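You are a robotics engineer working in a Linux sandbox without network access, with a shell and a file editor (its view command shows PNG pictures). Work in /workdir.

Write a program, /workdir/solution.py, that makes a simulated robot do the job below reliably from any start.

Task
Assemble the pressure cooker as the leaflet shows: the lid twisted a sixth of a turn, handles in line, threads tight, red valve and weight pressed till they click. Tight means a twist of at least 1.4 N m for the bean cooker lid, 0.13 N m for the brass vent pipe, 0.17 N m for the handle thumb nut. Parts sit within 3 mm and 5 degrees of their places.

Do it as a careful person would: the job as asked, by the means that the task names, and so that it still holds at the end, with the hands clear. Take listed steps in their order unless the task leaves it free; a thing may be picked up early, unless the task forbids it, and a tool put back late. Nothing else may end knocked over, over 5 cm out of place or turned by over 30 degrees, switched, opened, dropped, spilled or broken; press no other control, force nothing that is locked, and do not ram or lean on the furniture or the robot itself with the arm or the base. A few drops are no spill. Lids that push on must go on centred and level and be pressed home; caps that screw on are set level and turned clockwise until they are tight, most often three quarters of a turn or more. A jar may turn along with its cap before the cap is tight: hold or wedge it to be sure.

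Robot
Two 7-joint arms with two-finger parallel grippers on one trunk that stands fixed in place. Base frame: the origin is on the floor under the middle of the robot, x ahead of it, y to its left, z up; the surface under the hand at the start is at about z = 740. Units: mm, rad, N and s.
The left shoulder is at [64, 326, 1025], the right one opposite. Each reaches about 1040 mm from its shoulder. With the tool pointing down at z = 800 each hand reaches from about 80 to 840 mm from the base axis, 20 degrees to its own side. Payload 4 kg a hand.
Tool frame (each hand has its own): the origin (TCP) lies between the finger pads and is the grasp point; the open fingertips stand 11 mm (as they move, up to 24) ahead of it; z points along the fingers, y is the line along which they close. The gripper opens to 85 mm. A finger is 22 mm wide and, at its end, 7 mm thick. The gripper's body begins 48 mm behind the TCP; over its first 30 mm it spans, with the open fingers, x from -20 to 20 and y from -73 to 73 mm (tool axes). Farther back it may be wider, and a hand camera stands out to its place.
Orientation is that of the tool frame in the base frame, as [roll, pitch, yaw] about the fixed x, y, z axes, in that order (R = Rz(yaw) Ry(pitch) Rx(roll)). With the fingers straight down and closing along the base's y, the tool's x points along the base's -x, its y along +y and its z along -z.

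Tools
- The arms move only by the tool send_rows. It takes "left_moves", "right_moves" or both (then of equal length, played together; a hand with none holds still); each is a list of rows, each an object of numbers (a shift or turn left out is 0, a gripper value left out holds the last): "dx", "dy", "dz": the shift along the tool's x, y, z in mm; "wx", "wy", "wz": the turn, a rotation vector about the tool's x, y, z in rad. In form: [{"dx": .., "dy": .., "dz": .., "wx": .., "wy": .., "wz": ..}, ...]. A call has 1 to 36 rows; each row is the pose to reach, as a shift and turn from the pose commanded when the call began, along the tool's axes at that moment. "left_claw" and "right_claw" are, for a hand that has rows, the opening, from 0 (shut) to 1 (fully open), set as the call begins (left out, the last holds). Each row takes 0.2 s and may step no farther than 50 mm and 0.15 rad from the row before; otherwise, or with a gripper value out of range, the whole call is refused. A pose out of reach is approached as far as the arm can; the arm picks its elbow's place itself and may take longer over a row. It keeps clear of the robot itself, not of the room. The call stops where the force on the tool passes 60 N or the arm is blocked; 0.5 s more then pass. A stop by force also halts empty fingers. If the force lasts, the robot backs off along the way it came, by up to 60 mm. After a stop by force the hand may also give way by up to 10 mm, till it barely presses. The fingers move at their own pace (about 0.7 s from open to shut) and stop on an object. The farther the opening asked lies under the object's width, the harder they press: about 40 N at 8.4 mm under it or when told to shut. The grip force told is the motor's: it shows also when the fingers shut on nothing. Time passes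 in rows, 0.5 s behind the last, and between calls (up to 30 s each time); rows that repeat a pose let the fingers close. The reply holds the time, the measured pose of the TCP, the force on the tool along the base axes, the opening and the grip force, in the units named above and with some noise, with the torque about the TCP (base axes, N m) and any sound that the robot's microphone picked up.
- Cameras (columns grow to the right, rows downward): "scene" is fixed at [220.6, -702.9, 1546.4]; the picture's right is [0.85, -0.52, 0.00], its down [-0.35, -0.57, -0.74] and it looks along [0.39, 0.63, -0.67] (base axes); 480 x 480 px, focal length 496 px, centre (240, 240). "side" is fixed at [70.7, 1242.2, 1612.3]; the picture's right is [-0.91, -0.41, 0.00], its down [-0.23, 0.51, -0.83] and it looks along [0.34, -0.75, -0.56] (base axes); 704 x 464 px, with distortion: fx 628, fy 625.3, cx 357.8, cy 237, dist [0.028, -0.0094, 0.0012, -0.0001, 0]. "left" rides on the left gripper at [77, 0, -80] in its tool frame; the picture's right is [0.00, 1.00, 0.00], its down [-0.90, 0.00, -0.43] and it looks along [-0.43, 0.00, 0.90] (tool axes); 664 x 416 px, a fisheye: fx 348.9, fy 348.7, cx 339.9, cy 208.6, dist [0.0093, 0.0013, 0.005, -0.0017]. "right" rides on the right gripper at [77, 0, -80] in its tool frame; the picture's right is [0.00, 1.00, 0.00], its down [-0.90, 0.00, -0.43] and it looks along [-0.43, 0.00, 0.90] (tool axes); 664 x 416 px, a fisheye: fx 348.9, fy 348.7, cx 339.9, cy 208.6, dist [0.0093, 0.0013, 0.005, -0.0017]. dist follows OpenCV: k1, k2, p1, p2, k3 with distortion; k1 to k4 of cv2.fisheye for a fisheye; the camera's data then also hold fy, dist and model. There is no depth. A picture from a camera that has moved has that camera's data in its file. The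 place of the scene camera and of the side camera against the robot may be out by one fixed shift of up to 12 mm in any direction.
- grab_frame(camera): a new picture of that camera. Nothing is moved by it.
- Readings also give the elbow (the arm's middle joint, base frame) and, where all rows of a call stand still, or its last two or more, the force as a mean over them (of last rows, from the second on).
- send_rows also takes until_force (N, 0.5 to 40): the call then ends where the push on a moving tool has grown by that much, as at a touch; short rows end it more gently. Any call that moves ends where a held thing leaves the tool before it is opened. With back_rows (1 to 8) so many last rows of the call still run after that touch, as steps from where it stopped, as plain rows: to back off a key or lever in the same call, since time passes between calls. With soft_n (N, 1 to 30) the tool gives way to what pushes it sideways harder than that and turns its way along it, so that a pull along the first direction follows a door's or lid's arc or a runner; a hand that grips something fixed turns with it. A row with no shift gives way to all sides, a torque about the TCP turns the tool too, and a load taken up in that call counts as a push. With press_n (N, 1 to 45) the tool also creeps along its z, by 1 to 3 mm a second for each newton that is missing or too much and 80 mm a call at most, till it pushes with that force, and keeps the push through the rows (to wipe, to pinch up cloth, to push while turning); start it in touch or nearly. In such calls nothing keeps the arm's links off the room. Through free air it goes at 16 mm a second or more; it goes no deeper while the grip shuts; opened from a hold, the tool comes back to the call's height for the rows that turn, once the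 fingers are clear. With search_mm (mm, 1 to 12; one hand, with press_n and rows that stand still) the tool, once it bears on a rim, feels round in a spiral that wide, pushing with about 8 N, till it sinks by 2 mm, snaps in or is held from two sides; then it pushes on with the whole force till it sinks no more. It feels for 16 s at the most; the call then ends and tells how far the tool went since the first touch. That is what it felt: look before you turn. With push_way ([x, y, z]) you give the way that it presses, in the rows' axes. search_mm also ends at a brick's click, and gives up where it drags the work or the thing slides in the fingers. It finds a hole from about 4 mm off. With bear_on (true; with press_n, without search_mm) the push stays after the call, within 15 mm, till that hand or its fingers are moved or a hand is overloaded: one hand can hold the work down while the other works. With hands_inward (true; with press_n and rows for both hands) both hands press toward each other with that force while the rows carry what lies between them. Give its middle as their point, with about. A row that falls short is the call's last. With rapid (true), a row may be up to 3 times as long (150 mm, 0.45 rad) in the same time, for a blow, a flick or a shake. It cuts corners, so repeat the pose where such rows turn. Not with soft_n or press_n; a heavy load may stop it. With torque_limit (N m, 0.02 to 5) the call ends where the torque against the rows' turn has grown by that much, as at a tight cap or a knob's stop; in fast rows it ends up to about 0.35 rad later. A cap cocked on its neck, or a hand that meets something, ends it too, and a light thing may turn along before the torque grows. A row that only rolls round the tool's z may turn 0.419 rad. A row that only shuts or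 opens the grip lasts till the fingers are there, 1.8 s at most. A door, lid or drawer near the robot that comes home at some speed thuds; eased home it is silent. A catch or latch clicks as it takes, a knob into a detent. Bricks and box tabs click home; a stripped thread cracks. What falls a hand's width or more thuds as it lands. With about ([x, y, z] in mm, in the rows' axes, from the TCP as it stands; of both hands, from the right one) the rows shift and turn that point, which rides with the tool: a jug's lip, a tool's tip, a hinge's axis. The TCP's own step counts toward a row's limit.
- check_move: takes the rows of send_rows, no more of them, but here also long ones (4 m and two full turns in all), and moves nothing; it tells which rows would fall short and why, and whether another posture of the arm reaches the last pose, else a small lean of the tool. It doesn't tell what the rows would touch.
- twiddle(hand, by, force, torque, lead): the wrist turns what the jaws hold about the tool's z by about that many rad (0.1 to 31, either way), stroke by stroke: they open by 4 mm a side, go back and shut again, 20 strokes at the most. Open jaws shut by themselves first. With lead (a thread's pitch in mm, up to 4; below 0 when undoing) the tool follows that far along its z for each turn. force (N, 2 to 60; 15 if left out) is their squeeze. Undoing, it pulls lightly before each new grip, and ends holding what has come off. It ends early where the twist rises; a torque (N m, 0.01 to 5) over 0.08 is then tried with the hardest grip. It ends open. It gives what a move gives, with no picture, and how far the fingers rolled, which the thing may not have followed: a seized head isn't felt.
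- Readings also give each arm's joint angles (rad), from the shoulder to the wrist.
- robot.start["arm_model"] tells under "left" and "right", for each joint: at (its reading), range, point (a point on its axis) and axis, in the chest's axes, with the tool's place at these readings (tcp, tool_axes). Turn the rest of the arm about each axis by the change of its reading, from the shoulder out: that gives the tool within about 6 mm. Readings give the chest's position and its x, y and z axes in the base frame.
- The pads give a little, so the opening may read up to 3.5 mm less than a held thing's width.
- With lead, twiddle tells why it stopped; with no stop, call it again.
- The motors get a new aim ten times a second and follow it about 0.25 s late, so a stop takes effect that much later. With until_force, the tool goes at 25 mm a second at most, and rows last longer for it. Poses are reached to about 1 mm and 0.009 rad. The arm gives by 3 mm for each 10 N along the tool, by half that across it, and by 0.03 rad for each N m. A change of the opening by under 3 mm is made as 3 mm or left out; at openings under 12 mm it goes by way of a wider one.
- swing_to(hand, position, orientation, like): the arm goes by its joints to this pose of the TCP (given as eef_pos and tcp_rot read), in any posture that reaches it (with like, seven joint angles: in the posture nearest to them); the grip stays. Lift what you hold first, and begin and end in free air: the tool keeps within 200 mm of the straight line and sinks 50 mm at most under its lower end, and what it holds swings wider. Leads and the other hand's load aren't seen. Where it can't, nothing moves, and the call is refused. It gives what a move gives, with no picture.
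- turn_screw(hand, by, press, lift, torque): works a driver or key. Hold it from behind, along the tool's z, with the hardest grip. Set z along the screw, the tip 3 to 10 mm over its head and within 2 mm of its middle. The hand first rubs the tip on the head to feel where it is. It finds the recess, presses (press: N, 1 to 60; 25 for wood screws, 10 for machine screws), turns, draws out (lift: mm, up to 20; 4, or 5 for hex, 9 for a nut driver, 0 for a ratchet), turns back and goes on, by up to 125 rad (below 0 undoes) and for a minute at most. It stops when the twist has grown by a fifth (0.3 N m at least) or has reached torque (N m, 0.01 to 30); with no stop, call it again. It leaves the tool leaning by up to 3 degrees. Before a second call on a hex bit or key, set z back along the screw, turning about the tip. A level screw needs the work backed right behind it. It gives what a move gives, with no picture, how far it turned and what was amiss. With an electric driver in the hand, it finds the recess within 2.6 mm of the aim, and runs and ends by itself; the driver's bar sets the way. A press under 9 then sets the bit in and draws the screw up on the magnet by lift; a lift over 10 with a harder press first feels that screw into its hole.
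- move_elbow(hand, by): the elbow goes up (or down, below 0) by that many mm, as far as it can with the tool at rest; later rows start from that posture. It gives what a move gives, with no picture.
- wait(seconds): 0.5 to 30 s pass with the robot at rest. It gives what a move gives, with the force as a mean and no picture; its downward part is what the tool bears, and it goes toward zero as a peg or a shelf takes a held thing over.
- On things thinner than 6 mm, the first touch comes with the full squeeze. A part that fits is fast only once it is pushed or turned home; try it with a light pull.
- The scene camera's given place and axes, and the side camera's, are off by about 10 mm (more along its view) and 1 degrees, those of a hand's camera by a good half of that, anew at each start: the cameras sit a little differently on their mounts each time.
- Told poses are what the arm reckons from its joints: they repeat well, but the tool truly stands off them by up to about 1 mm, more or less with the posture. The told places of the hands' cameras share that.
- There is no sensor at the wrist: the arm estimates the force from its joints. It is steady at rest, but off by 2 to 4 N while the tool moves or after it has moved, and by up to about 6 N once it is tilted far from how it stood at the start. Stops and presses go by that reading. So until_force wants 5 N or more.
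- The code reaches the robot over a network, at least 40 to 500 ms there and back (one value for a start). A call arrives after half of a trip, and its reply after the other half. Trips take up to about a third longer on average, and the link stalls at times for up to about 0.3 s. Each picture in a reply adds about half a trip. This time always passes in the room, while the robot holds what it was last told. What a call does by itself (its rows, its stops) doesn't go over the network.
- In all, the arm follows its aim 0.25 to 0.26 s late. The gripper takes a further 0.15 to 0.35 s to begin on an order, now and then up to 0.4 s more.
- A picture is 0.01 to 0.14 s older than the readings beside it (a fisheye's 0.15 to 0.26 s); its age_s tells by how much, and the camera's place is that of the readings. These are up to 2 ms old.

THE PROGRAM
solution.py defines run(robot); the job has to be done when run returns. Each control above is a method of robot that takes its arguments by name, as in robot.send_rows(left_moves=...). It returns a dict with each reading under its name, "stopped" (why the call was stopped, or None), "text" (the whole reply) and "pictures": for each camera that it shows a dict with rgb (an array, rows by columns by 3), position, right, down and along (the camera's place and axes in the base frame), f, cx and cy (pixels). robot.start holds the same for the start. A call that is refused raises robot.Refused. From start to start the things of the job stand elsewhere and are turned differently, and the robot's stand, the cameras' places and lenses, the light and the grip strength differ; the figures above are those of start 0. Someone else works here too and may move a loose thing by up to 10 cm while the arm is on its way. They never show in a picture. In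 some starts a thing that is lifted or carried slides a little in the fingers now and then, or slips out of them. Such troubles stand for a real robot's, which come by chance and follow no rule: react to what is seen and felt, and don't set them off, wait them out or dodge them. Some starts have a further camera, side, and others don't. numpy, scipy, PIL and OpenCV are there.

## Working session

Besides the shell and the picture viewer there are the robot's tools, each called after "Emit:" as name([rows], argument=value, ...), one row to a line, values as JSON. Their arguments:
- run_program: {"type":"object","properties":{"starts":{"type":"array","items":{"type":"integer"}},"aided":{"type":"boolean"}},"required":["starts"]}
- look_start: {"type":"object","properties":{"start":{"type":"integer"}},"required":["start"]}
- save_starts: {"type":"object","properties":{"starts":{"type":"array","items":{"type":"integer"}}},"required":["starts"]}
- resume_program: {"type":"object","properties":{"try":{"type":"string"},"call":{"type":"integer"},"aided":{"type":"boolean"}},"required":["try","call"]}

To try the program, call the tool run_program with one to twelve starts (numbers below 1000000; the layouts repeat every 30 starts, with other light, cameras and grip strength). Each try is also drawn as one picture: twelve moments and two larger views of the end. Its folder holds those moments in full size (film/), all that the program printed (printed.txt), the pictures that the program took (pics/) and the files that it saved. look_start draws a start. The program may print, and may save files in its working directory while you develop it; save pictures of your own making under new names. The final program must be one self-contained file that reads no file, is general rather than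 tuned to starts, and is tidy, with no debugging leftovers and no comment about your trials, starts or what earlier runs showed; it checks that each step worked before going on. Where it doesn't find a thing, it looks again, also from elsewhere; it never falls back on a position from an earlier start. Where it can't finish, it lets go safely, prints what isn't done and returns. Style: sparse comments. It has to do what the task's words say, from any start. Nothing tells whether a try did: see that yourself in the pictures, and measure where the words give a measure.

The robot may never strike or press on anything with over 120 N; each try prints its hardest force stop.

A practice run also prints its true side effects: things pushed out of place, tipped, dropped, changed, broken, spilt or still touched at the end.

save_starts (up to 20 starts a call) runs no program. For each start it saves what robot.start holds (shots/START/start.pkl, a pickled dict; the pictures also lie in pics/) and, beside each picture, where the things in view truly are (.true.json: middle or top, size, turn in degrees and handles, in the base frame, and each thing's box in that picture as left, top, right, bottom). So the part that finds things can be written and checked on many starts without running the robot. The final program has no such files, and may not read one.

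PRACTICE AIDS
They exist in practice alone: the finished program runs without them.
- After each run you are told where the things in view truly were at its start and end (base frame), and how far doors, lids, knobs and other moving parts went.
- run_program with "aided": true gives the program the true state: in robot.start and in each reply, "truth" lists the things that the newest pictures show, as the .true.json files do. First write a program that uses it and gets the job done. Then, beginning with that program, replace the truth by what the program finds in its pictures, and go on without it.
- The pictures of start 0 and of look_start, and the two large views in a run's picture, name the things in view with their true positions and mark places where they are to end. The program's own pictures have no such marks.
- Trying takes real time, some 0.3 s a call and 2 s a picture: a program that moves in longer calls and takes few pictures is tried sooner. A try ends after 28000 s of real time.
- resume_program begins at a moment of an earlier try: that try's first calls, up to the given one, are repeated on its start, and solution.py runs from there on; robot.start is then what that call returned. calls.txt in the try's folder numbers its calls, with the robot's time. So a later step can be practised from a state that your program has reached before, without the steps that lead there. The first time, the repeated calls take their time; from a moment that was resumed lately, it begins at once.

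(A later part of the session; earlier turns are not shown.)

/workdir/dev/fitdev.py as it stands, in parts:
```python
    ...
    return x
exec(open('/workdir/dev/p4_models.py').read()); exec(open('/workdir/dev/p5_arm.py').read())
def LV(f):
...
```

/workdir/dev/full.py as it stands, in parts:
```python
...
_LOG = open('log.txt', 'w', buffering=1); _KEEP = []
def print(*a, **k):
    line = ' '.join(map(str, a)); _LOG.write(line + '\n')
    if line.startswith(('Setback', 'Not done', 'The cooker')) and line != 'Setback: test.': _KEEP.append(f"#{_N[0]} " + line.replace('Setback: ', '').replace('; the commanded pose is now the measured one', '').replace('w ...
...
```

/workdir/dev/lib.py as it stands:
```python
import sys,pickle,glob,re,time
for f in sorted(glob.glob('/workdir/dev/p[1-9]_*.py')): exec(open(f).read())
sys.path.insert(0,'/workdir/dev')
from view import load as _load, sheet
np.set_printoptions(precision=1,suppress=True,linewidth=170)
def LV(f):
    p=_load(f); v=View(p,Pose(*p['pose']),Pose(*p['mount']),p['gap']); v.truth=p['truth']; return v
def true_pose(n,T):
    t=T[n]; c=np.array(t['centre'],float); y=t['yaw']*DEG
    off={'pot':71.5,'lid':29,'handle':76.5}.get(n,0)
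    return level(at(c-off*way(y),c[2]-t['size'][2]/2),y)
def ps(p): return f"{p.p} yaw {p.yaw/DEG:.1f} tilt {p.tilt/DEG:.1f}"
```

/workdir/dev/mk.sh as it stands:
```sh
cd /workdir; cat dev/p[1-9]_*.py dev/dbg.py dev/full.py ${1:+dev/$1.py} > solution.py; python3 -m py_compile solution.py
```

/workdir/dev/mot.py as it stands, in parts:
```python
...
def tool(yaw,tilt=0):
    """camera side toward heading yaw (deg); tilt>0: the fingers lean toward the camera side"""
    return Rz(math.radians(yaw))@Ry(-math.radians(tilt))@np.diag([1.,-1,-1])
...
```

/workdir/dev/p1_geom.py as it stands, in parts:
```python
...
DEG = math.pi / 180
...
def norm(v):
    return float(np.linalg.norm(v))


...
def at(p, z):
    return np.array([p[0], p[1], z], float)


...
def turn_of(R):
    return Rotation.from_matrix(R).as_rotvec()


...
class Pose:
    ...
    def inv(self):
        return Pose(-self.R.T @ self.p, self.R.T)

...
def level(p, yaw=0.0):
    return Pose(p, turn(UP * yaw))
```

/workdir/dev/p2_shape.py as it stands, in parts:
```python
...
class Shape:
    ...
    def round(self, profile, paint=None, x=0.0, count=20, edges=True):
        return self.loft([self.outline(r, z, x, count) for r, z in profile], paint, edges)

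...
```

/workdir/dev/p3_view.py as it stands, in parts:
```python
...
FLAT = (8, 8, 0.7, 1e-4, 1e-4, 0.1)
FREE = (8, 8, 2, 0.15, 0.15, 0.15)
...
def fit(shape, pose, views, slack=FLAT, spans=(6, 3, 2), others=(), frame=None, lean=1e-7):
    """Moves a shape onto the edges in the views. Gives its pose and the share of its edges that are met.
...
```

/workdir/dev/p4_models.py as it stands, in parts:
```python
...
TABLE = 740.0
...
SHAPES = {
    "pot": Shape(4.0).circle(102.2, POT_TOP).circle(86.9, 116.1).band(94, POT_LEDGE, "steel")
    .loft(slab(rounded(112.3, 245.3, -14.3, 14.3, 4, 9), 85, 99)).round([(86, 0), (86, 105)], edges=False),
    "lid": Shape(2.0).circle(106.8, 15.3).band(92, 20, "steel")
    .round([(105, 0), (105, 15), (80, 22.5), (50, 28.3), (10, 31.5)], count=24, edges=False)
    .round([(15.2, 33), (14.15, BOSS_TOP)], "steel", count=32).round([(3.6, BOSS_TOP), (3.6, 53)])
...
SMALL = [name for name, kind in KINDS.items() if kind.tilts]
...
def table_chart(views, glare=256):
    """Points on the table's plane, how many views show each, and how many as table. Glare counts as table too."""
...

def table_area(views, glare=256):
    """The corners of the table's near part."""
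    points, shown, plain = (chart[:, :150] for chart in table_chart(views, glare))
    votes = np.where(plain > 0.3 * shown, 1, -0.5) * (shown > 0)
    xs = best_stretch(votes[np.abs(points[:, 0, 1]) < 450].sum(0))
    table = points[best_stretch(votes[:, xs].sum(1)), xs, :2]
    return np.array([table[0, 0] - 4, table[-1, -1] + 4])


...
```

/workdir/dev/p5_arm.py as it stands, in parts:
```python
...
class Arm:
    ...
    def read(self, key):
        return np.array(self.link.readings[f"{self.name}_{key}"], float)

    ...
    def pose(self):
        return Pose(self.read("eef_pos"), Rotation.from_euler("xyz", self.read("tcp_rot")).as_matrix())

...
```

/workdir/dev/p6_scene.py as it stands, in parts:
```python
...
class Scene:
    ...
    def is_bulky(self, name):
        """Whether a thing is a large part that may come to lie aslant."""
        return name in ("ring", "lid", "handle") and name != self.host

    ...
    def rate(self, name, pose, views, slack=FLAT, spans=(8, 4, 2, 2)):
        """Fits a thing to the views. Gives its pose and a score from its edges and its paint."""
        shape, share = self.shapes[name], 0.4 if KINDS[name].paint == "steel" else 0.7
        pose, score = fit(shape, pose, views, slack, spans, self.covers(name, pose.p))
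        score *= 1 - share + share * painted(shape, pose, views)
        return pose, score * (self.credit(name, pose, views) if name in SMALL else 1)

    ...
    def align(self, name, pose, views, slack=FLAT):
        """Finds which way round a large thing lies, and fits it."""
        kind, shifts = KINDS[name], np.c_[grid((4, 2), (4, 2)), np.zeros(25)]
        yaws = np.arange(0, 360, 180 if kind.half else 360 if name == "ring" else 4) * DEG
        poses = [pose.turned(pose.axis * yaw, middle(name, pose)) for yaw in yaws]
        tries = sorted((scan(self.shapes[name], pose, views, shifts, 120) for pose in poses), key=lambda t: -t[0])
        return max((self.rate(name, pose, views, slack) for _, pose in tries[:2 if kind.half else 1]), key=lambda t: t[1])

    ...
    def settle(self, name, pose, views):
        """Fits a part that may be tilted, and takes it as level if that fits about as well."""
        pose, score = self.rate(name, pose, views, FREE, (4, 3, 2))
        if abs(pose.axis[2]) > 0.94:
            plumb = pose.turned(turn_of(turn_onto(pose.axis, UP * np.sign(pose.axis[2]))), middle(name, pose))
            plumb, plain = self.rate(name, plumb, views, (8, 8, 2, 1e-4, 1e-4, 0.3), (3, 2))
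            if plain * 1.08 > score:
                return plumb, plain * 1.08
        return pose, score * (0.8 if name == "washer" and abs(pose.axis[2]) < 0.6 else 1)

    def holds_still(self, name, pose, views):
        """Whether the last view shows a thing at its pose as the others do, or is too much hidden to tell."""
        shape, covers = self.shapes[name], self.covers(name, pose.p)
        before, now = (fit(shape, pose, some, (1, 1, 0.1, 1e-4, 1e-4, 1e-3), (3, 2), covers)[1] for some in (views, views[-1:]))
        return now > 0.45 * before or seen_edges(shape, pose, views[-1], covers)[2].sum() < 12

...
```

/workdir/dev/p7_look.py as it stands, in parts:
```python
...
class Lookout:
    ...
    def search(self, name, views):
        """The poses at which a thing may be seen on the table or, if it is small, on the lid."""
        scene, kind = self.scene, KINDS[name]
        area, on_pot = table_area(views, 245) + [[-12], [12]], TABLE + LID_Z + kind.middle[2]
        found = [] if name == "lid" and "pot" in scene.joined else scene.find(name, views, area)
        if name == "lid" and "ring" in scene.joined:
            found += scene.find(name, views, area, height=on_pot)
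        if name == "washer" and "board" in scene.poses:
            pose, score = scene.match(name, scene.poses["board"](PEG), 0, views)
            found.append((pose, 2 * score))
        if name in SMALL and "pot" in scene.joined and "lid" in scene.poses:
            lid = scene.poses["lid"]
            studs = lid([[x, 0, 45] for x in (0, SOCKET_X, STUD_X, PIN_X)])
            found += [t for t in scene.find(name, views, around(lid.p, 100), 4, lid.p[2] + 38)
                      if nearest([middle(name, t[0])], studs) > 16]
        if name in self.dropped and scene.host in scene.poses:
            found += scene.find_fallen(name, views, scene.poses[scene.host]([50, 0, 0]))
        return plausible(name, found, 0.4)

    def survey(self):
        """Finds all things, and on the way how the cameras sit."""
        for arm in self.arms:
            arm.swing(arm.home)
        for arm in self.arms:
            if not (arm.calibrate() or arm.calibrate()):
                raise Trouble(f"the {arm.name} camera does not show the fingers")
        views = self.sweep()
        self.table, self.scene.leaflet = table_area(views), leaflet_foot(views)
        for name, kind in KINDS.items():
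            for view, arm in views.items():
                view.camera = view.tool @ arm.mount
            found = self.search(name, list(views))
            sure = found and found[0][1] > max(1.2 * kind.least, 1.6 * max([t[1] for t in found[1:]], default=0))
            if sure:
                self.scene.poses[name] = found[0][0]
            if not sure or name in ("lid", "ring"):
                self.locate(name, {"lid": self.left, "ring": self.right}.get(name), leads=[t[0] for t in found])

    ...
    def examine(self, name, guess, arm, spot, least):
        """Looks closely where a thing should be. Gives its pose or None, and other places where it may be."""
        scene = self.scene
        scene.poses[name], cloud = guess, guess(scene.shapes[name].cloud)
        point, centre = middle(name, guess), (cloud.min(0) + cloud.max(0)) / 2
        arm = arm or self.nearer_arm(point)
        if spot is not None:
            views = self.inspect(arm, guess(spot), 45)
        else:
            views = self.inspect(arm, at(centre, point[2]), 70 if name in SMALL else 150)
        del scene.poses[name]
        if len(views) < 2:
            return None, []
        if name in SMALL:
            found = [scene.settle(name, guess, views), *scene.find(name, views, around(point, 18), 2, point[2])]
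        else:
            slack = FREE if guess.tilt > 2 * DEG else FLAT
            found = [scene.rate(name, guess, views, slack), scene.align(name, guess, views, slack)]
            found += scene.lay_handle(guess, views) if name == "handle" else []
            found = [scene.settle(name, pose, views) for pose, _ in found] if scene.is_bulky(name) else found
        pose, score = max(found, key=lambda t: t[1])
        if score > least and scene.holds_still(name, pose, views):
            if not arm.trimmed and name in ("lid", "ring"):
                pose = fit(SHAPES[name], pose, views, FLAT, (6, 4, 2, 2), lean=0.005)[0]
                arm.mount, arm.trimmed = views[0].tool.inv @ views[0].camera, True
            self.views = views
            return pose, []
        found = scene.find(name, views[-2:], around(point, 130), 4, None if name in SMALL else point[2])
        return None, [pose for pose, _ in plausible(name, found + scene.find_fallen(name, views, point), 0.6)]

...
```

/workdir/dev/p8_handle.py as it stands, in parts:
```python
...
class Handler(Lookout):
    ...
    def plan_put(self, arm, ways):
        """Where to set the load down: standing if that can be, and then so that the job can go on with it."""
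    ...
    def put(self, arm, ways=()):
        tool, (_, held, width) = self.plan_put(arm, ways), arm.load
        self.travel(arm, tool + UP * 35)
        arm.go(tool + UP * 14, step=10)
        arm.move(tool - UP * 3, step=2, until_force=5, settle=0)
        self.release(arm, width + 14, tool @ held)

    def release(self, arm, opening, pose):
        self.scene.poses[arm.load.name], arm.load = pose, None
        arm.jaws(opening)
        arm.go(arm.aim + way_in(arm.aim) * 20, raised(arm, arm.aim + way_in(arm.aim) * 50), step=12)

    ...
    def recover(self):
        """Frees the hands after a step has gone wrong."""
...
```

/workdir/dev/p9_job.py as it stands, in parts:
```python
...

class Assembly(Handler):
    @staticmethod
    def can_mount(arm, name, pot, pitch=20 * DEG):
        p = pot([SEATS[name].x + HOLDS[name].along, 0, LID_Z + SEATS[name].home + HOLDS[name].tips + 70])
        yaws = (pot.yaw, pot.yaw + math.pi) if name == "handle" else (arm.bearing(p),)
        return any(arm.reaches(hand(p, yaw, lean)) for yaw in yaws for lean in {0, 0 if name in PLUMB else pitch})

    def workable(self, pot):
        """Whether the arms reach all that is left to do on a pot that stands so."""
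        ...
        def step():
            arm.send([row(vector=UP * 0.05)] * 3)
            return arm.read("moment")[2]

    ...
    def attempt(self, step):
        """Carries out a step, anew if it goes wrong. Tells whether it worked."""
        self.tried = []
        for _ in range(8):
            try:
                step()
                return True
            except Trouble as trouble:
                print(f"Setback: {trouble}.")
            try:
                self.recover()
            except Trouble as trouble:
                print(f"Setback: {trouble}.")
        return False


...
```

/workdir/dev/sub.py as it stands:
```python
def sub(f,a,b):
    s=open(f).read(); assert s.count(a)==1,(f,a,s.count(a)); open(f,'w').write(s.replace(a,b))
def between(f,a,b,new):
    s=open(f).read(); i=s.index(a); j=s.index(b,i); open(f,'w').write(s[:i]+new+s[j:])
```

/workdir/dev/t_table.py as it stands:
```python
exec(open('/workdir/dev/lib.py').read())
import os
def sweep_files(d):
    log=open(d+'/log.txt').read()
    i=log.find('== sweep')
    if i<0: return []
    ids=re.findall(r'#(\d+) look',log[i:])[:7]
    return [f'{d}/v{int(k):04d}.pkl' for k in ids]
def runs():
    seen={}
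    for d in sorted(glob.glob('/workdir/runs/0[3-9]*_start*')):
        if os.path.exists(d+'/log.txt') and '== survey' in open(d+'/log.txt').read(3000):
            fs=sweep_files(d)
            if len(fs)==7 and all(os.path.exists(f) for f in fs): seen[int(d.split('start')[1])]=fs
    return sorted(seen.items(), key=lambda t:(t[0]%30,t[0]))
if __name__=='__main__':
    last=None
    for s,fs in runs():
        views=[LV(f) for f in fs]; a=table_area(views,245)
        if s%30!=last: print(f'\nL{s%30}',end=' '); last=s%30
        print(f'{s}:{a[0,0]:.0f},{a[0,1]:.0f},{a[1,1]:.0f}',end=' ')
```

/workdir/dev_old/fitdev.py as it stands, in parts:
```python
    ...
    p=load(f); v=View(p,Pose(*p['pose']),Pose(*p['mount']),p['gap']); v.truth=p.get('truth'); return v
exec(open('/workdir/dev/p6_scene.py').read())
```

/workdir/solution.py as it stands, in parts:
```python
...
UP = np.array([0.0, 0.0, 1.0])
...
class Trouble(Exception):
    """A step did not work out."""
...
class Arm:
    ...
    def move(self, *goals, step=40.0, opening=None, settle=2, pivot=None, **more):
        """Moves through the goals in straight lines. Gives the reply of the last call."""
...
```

View /tmp/a.png

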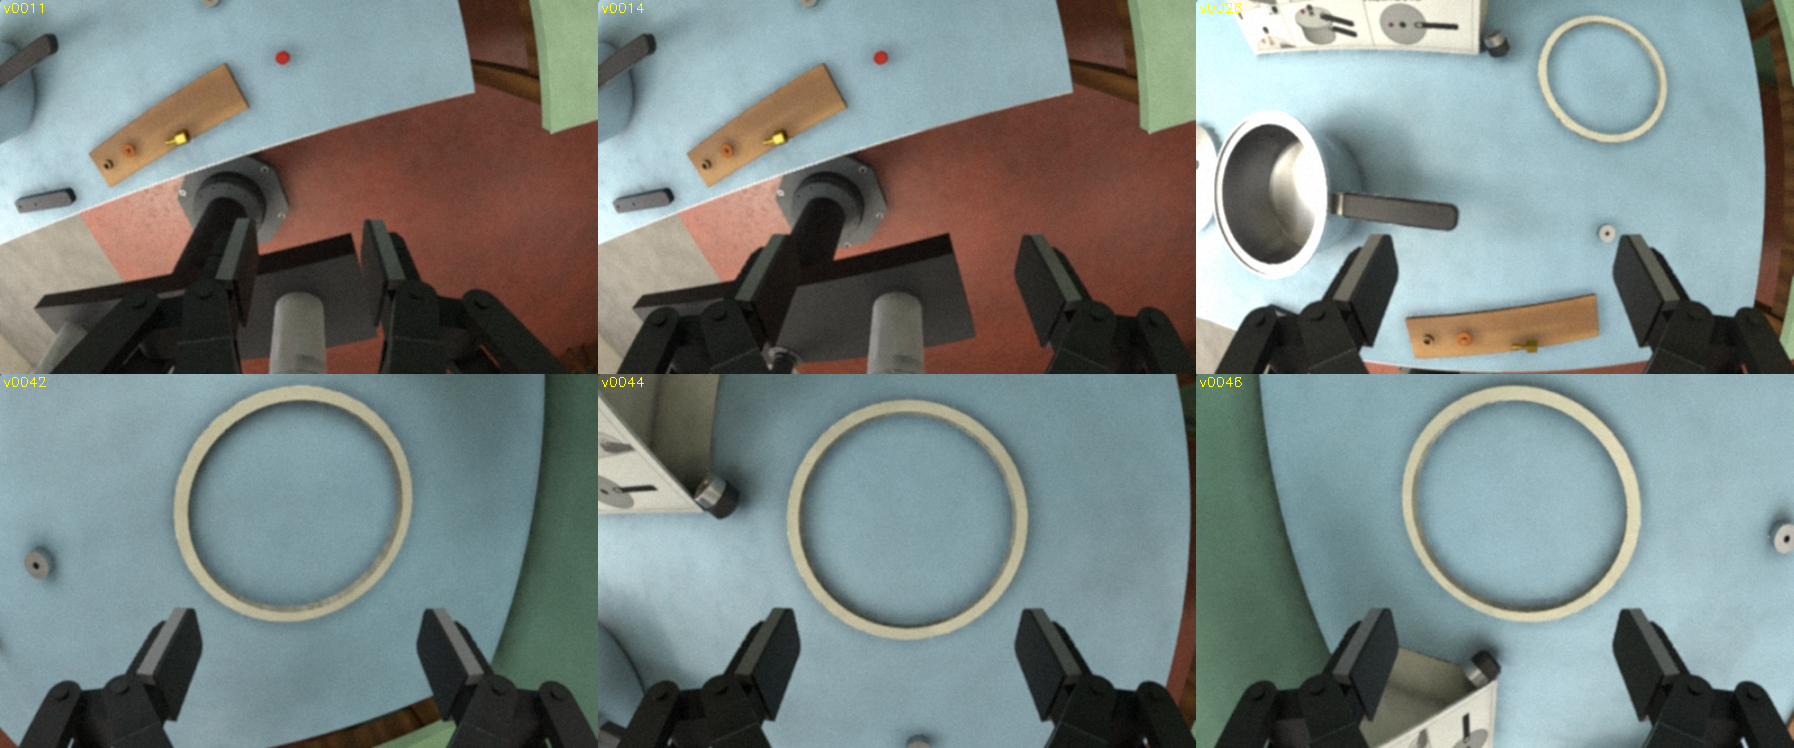

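```bash
cd /workdir/dev; cat > /tmp/ed.py <<'EOF'
exec(open('/workdir/dev/sub.py').read())
sub('p4_models.py','def table_area(views, glare=256):','def table_area(views):')
sub('p4_models.py','for chart in table_chart(views, glare))','for chart in table_chart(views, 245))')
sub('p7_look.py','table_area(views, 245) +','table_area(views) +')
sub('p7_look.py','''            found = [scene.settle(name, pose, views) for pose, _ in found] if scene.is_bulky(name) else found
''','''            if scene.is_bulky(name) and arm.trimmed:
                found = [scene.settle(name, pose, views) for pose, _ in found]
''')
sub('p6_scene.py','''            if plain * 1.08 > score:
''','''            if plain * 1.08 > score or name not in SMALL and pose(SHAPES[name].cloud)[:, 2].min() < TABLE - 4:
''')
sub('t_table.py','table_area(views,245)','table_area(views)')
EOF
python3 /tmp/ed.py; cd ..; cat > /tmp/t5.py <<'EOF'
exec(open('/workdir/dev/lib.py').read())
d='/workdir/runs/061_start215'
views=[LV(f'{d}/v{i:04d}.pkl') for i in (42,44,46)]
T=views[0].truth; sc=Scene(); m0=views[0].tool.inv@views[0].camera
guess=level([828,-386,740],0)
p,s=sc.rate('ring',guess,views); print('flat',ps(p),s, sc.settle('ring',p,views)[1], ps(sc.settle('ring',p,views)[0]))
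p,s=fit(SHAPES['ring'],p,views,FLAT,(6,4,2,2),lean=0.005); print('trim',ps(p),s,true_pose('ring',T).p)
m=views[0].tool.inv@views[0].camera; print(m.p-m0.p, turn_of(m.R@m0.R.T)*1000)
old=LV(f'{d}/v0088.pkl'); mo=old.tool.inv@old.camera; print('old trim',mo.p-m0.p, turn_of(mo.R@m0.R.T)*1000)
for ids in ((88,90,92),(108,110,112),(128,130,132),(250,252,254)):
    vs=[LV(f'{d}/v{i:04d}.pkl') for i in ids]
    for tag,mm in (('old',mo),('new',m)):
        for v in vs: v.camera=v.tool@mm
        tp=true_pose('ring',vs[-1].truth)
        p,s=sc.rate('ring',tp,vs); q,s2=sc.rate('ring',p,vs,FREE,(4,3,2)); r=sc.settle('ring',p,vs)
        print(tag,p.p-tp.p,round(s,2),'free',round(q.tilt/DEG,1),round(s2,2),'->',r[0].p-tp.p,round(r[0].tilt/DEG,1))
EOF
OMP_NUM_THREADS=1 python3 /tmp/t5.py; grep -h "examine \(ring\|lid\)" runs/05[6-9]*/log.txt runs/061*/log.txt | grep -v "tilt 0.0\|NONE" | grep -v "#[0-9][0-9][0-9]" | head
```

```text
flat [ 827.4 -388.5  738.4] yaw -0.0 tilt 0.0 0.22560714 0.25468075 [ 826.1 -389.7  739.9] yaw -0.0 tilt 0.0
trim [ 826.1 -387.5  740.1] yaw -0.0 tilt 0.0 0.5575097193448932 [ 826. -387.  740.]
[ 1.  -0.1  0.9] [ -0.5 -11.9  -0.6]
old trim [0.2 0.3 0.1] [ 0.1 -2.   4. ]
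old [ 1.4 -1.3 -1.3] 0.26 free 2.1 0.3 -> [ 1.4 -1.4 -1.3] 0.0
new [ 0.2 -0.4  0. ] 0.52 free 0.1 0.52 -> [ 0.2 -0.4  0. ] 0.0
old [ 1.1 -1.7 -1.6] 0.3 free 2.2 0.35 -> [ 1.1 -1.7 -1.7] 0.0
new [ 0.3 -0.9 -0. ] 0.56 free 0.2 0.56 -> [ 0.3 -0.9 -0. ] 0.0
old [ 0.5 -1.7 -1.6] 0.29 free 2.5 0.35 -> [ 0.6 -1.9 -1.6] 0.0
new [-0.2 -1.   0.1] 0.54 free 0.1 0.54 -> [-0.2 -1.   0.1] 0.0
old [-0.2 -1.4 -1.3] 0.28 free 2.6 0.35 -> [-0.  -1.4 -1.3] 0.0
new [-0.5 -0.3  0.1] 0.53 free 0.1 0.53 -> [-0.5 -0.3  0.1] 0.0
   examine ring: [ 708.3 -345.1  739.8] yaw 16.7 tilt 3.2 err [ 1.3 -1.1 -0.2] 162.7 [#46 t95.5]
   examine ring: [ 812.7 -332.8  740.5] yaw -5.9 tilt 1.7 err [0.7 1.2 0.5] 64.1 [#46 t99.3]
   examine ring: [ 778.3 -358.7  739.8] yaw -0.7 tilt 4.0 err [ 3.3 -0.7 -0.2] -168.7 [#46 t94.4]
   examine ring: [ 678.7 -289.2  739.5] yaw -5.0 tilt 2.1 err [ 0.7 -0.2 -0.5] 74.0 [#46 t90.3]
   examine ring: [ 633.1 -357.3  739.2] yaw 6.6 tilt 2.8 err [ 0.1 -0.3 -0.8] 105.6 [#46 t99.7]
   examine ring: [ 663.  -308.   740.5] yaw -6.5 tilt 1.6 err [ 1.  -0.   0.5] 82.5 [#46 t108.3]
   examine ring: [ 687.5 -366.   740.1] yaw -6.2 tilt 1.8 err [ 1.5 -0.   0.1] 74.8 [#46 t110.2]
   examine ring: [ 781.6 -416.5  740.7] yaw -1.5 tilt 2.3 err [1.6 1.5 0.7] 7.5 [#46 t111.0]
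   examine ring: [ 697.2 -432.5  738. ] yaw -1.7 tilt 2.3 err [ 1.2  0.5 -2. ] 75.3 [#46 t104.7]
   examine ring: [ 697.3 -432.4  737.9] yaw -5.0 tilt 2.5 err [ 1.3  0.6 -2.1] 72.0 [#46 t102.6]
```

```bash
cd /workdir/dev; cat > /tmp/ed.py <<'EOF'
exec(open('/workdir/dev/sub.py').read())
sub('p7_look.py','''        if score > least and scene.holds_still(name, pose, views):
            if not arm.trimmed and name in ("lid", "ring"):
                pose = fit(SHAPES[name], pose, views, FLAT, (6, 4, 2, 2), lean=0.005)[0]
                arm.mount''','''        trim = name in ("lid", "ring") and not arm.trimmed  # the first large round thing shows how the camera leans
        if trim:
            pose, score = scene.rate(name, fit(SHAPES[name], pose, views, FLAT, (8, 6, 4, 2, 2), lean=0.005)[0], views)
        if score > least and scene.holds_still(name, pose, views):
            if trim:
                arm.mount''')
EOF
python3 /tmp/ed.py; cd ..; cat > /tmp/t6.py <<'EOF'
__name__='x'
exec(open('/workdir/dev/t_table.py').read())
R={'lid':[],'ring':[]}
for s,fs in runs():
    d=os.path.dirname(fs[0]); log=open(d+'/log.txt').read()
    for n in R:
        m=re.search(rf'examine {n}: \[.*\[#(\d+) ',log)
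        if not m: continue
        k=int(m[1])
        try: views=[LV(f'{d}/v{i:04d}.pkl') for i in (k-4,k-2,k)]
        except Exception: continue
        tp=true_pose(n,views[-1].truth); sc=Scene(); m0=views[0].tool.inv@views[0].camera
        g=level(at(tp.p+[2,-2,0],740),tp.yaw)
        p,s0=max([sc.rate(n,g,views),sc.align(n,g,views)],key=lambda t:t[1])
        p,s1=sc.rate(n,fit(SHAPES[n],p,views,FLAT,(8,6,4,2,2),lean=0.005)[0],views)
        m1=views[0].tool.inv@views[0].camera
        q=sc.rate(n,p,views,FREE,(4,3,2))[0]
        fit(SHAPES[n],p,views,FLAT,(6,4,2,2),lean=0.005); m2=views[0].tool.inv@views[0].camera
        R[n].append((s,s0,s1,norm(turn_of(m1.R@m0.R.T))*1000,norm(turn_of(m2.R@m1.R.T))*1000,q.tilt/DEG,norm((p.p-tp.p)[:2]),p.p[2]-740))
np.set_printoptions(precision=2)
for n,r in R.items():
    r=np.array(r); print(n,len(r)); print(np.quantile(r[:,1:],[0,0.05,0.5,0.95,1],axis=0)); print(r[np.argsort(r[:,2])[:4]])
EOF
OMP_NUM_THREADS=1 python3 /tmp/t6.py
```

```text
lid 101
[[ 0.19  0.24  0.99  0.03  0.    0.06 -1.32]
 [ 0.21  0.28  1.69  0.06  0.02  0.11 -0.12]
 [ 0.27  0.33  5.55  0.23  0.09  0.57  0.62]
 [ 0.34  0.37 10.73  0.95  0.18  1.25  1.43]
 [ 0.36  0.4  13.16  3.36  0.25  2.99  2.86]]
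[[126.     0.2    0.24   6.1    0.13   0.13   0.73  -0.01]
 [209.     0.26   0.27   1.77   0.03   0.05   1.08  -0.02]
 [204.     0.23   0.27   5.33   0.12   0.07   0.53   0.33]
 [189.     0.24   0.28   4.89   0.07   0.14   0.17   0.53]]
ring 101
[[ 0.23  0.39  0.72  0.01  0.01  0.05 -1.36]
 [ 0.28  0.51  1.72  0.03  0.02  0.11 -0.71]
 [ 0.42  0.59  5.87  0.4   0.13  0.57  0.2 ]
 [ 0.58  0.65 11.94  2.26  0.26  1.21  0.9 ]
 [ 0.63  0.68 14.65  3.86  0.33  1.64  2.76]]
[[ 23.     0.35   0.39   3.29   0.2    0.15   0.67  -0.71]
 [184.     0.29   0.4    5.9    0.63   0.09   0.11  -0.13]
 [  7.     0.41   0.43   1.72   0.47   0.14   0.43   0.28]
 [174.     0.45   0.48   2.52   0.33   0.25   1.18   0.88]]
```

```bash
cd /workdir; OMP_NUM_THREADS=1 timeout 570 python3 dev/t_survey2.py . 2>&1 | tail -8
```

```text
tart179 pipe 0.24/13
[  1.   29.  580.9]
```

```bash
cd /workdir; for f in runs/05[6-9]*_start*/log.txt runs/061*/log.txt; do awk -v f=$f '/ grip /{g=$2; t=$0; sub(/.*\] yaw [-0-9.]* tilt /,"",t); split($0,a,"tilt "); split(a[2],b," "); tl=b[1]} /== put/{p=1} p&&/until_force.: 5/{r=(/FORCE/?"force":"none"); match($0,/F\[[^]]*\]/); F=substr($0,RSTART,RLENGTH); split(F,c,","); print g, r, (tl>175?"plumb":"lean"), c[3]+0; p=0}' $f; done | awk '{k=$1" "$3" "$2; n[k]++; s[k]+=$4} END{for(k in n) printf "%s %d Fz %.1f\n",k,n[k],s[k]/n[k]}' | sort
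```

```text
handle lean force 1 Fz 1.0
handle plumb force 35 Fz 0.4
handle plumb none 2 Fz 3.7
lid plumb force 1 Fz -1.4
nut lean force 10 Fz 0.6
nut plumb force 17 Fz 0.9
nut plumb none 1 Fz 5.8
pipe lean force 47 Fz 1.2
pipe lean none 10 Fz 5.8
pipe plumb force 30 Fz 1.4
pipe plumb none 43 Fz 1.0
ring plumb force 5 Fz 0.3
ring plumb none 11 Fz 4.0
valve lean force 21 Fz 1.0
valve lean none 3 Fz 2.7
valve plumb force 7 Fz 0.5
valve plumb none 2 Fz 5.9
washer plumb force 8 Fz 1.1
weight lean force 18 Fz 0.8
weight plumb force 5 Fz 0.4
```

```bash
cd /workdir/dev; cat > /tmp/ed.py <<'EOF'
exec(open('/workdir/dev/sub.py').read())
sub('p8_handle.py','''        tool, (_, held, width) = self.plan_put(arm, ways), arm.load
''','''        tool, (name, held, width) = self.plan_put(arm, ways), arm.load
''')
sub('p8_handle.py','''        arm.move(tool - UP * 3, step=2, until_force=5, settle=0)
        self.release(arm, width + 14, tool @ held)''','''        if not arm.move(tool - UP * 14, step=2, until_force=5, settle=0)["stopped"]:
            self.reserved = np.r_[self.reserved, (tool @ held)(SHAPES[name].cloud)]
            raise Trouble(f"the table was not felt under the {name}")
        self.release(arm, width + 14, tool @ held)''')
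sub('p9_job.py','''        for _ in range(8):
            try:
                step()
                return True
            except Trouble as trouble:
                print(f"Setback: {trouble}.")
            try:
                self.recover()
            except Trouble as trouble:
                print(f"Setback: {trouble}.")
        return False
''','''        for _ in range(8):
            if works(step):
                return True
            any(works(self.recover) for _ in range(3))
        return False
''')
sub('p9_job.py','''class Assembly(Handler):''','''def works(action):
    """Does something and tells whether it went through. A search or plan that comes up empty is a setback too."""
    try:
        action()
    except (Trouble, ValueError, LookupError) as trouble:
        print(f"Setback: {trouble}.")
        return False
    return True


class Assembly(Handler):''')
sub('p9_job.py','''            any(works(self.recover) for _ in range(3))
''','''            for _ in range(3):
                if works(self.recover):
                    break
''')
EOF
python3 /tmp/ed.py; cat >> full.py <<'EOF'
_works = works
def works(action):
    def inner():
        try: action()
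        except (ValueError, LookupError): _LOG.write(_tb.format_exc()); _KEEP.append('BUG ' + _tb.format_exc()[-400:]); raise
    return _works(inner)
EOF
cd ..; sh dev/mk.sh; grep -n "until_force" solution.py | head -20
```

```text
721:        elif norm(last[:3]) > 2 and rows[-1] == rows[-2:][0] and "until_force" not in more and norm(self.force) < 12:
1359:            if arm.move(grip, step=4, until_force=9)["stopped"] and norm(arm.pose.p - grip.p) > 2.5:
1362:                arm.move(grip - UP * 7, step=1.5, until_force=5, settle=0)
1464:        if not arm.move(tool - UP * 14, step=2, until_force=5, settle=0)["stopped"]:
1495:                arm.move(raised(arm, arm.pose + UP * 40), step=10, until_force=25)
1645:            arm.move((goal + UP * ((arm.aim @ held).p[2] - TABLE)) @ held.inv, step=5, pivot=held.p, until_force=25)
1673:            arm.move(tool - UP * 3, step=1.5, until_force=6, settle=0)
1695:        arm.move(tool, step=1.5, until_force=6)
1739:        arm.move(grip, step=4, until_force=9)
1846:        arm.move(tool - UP * 3, step=1.5, until_force=6, settle=0)
```

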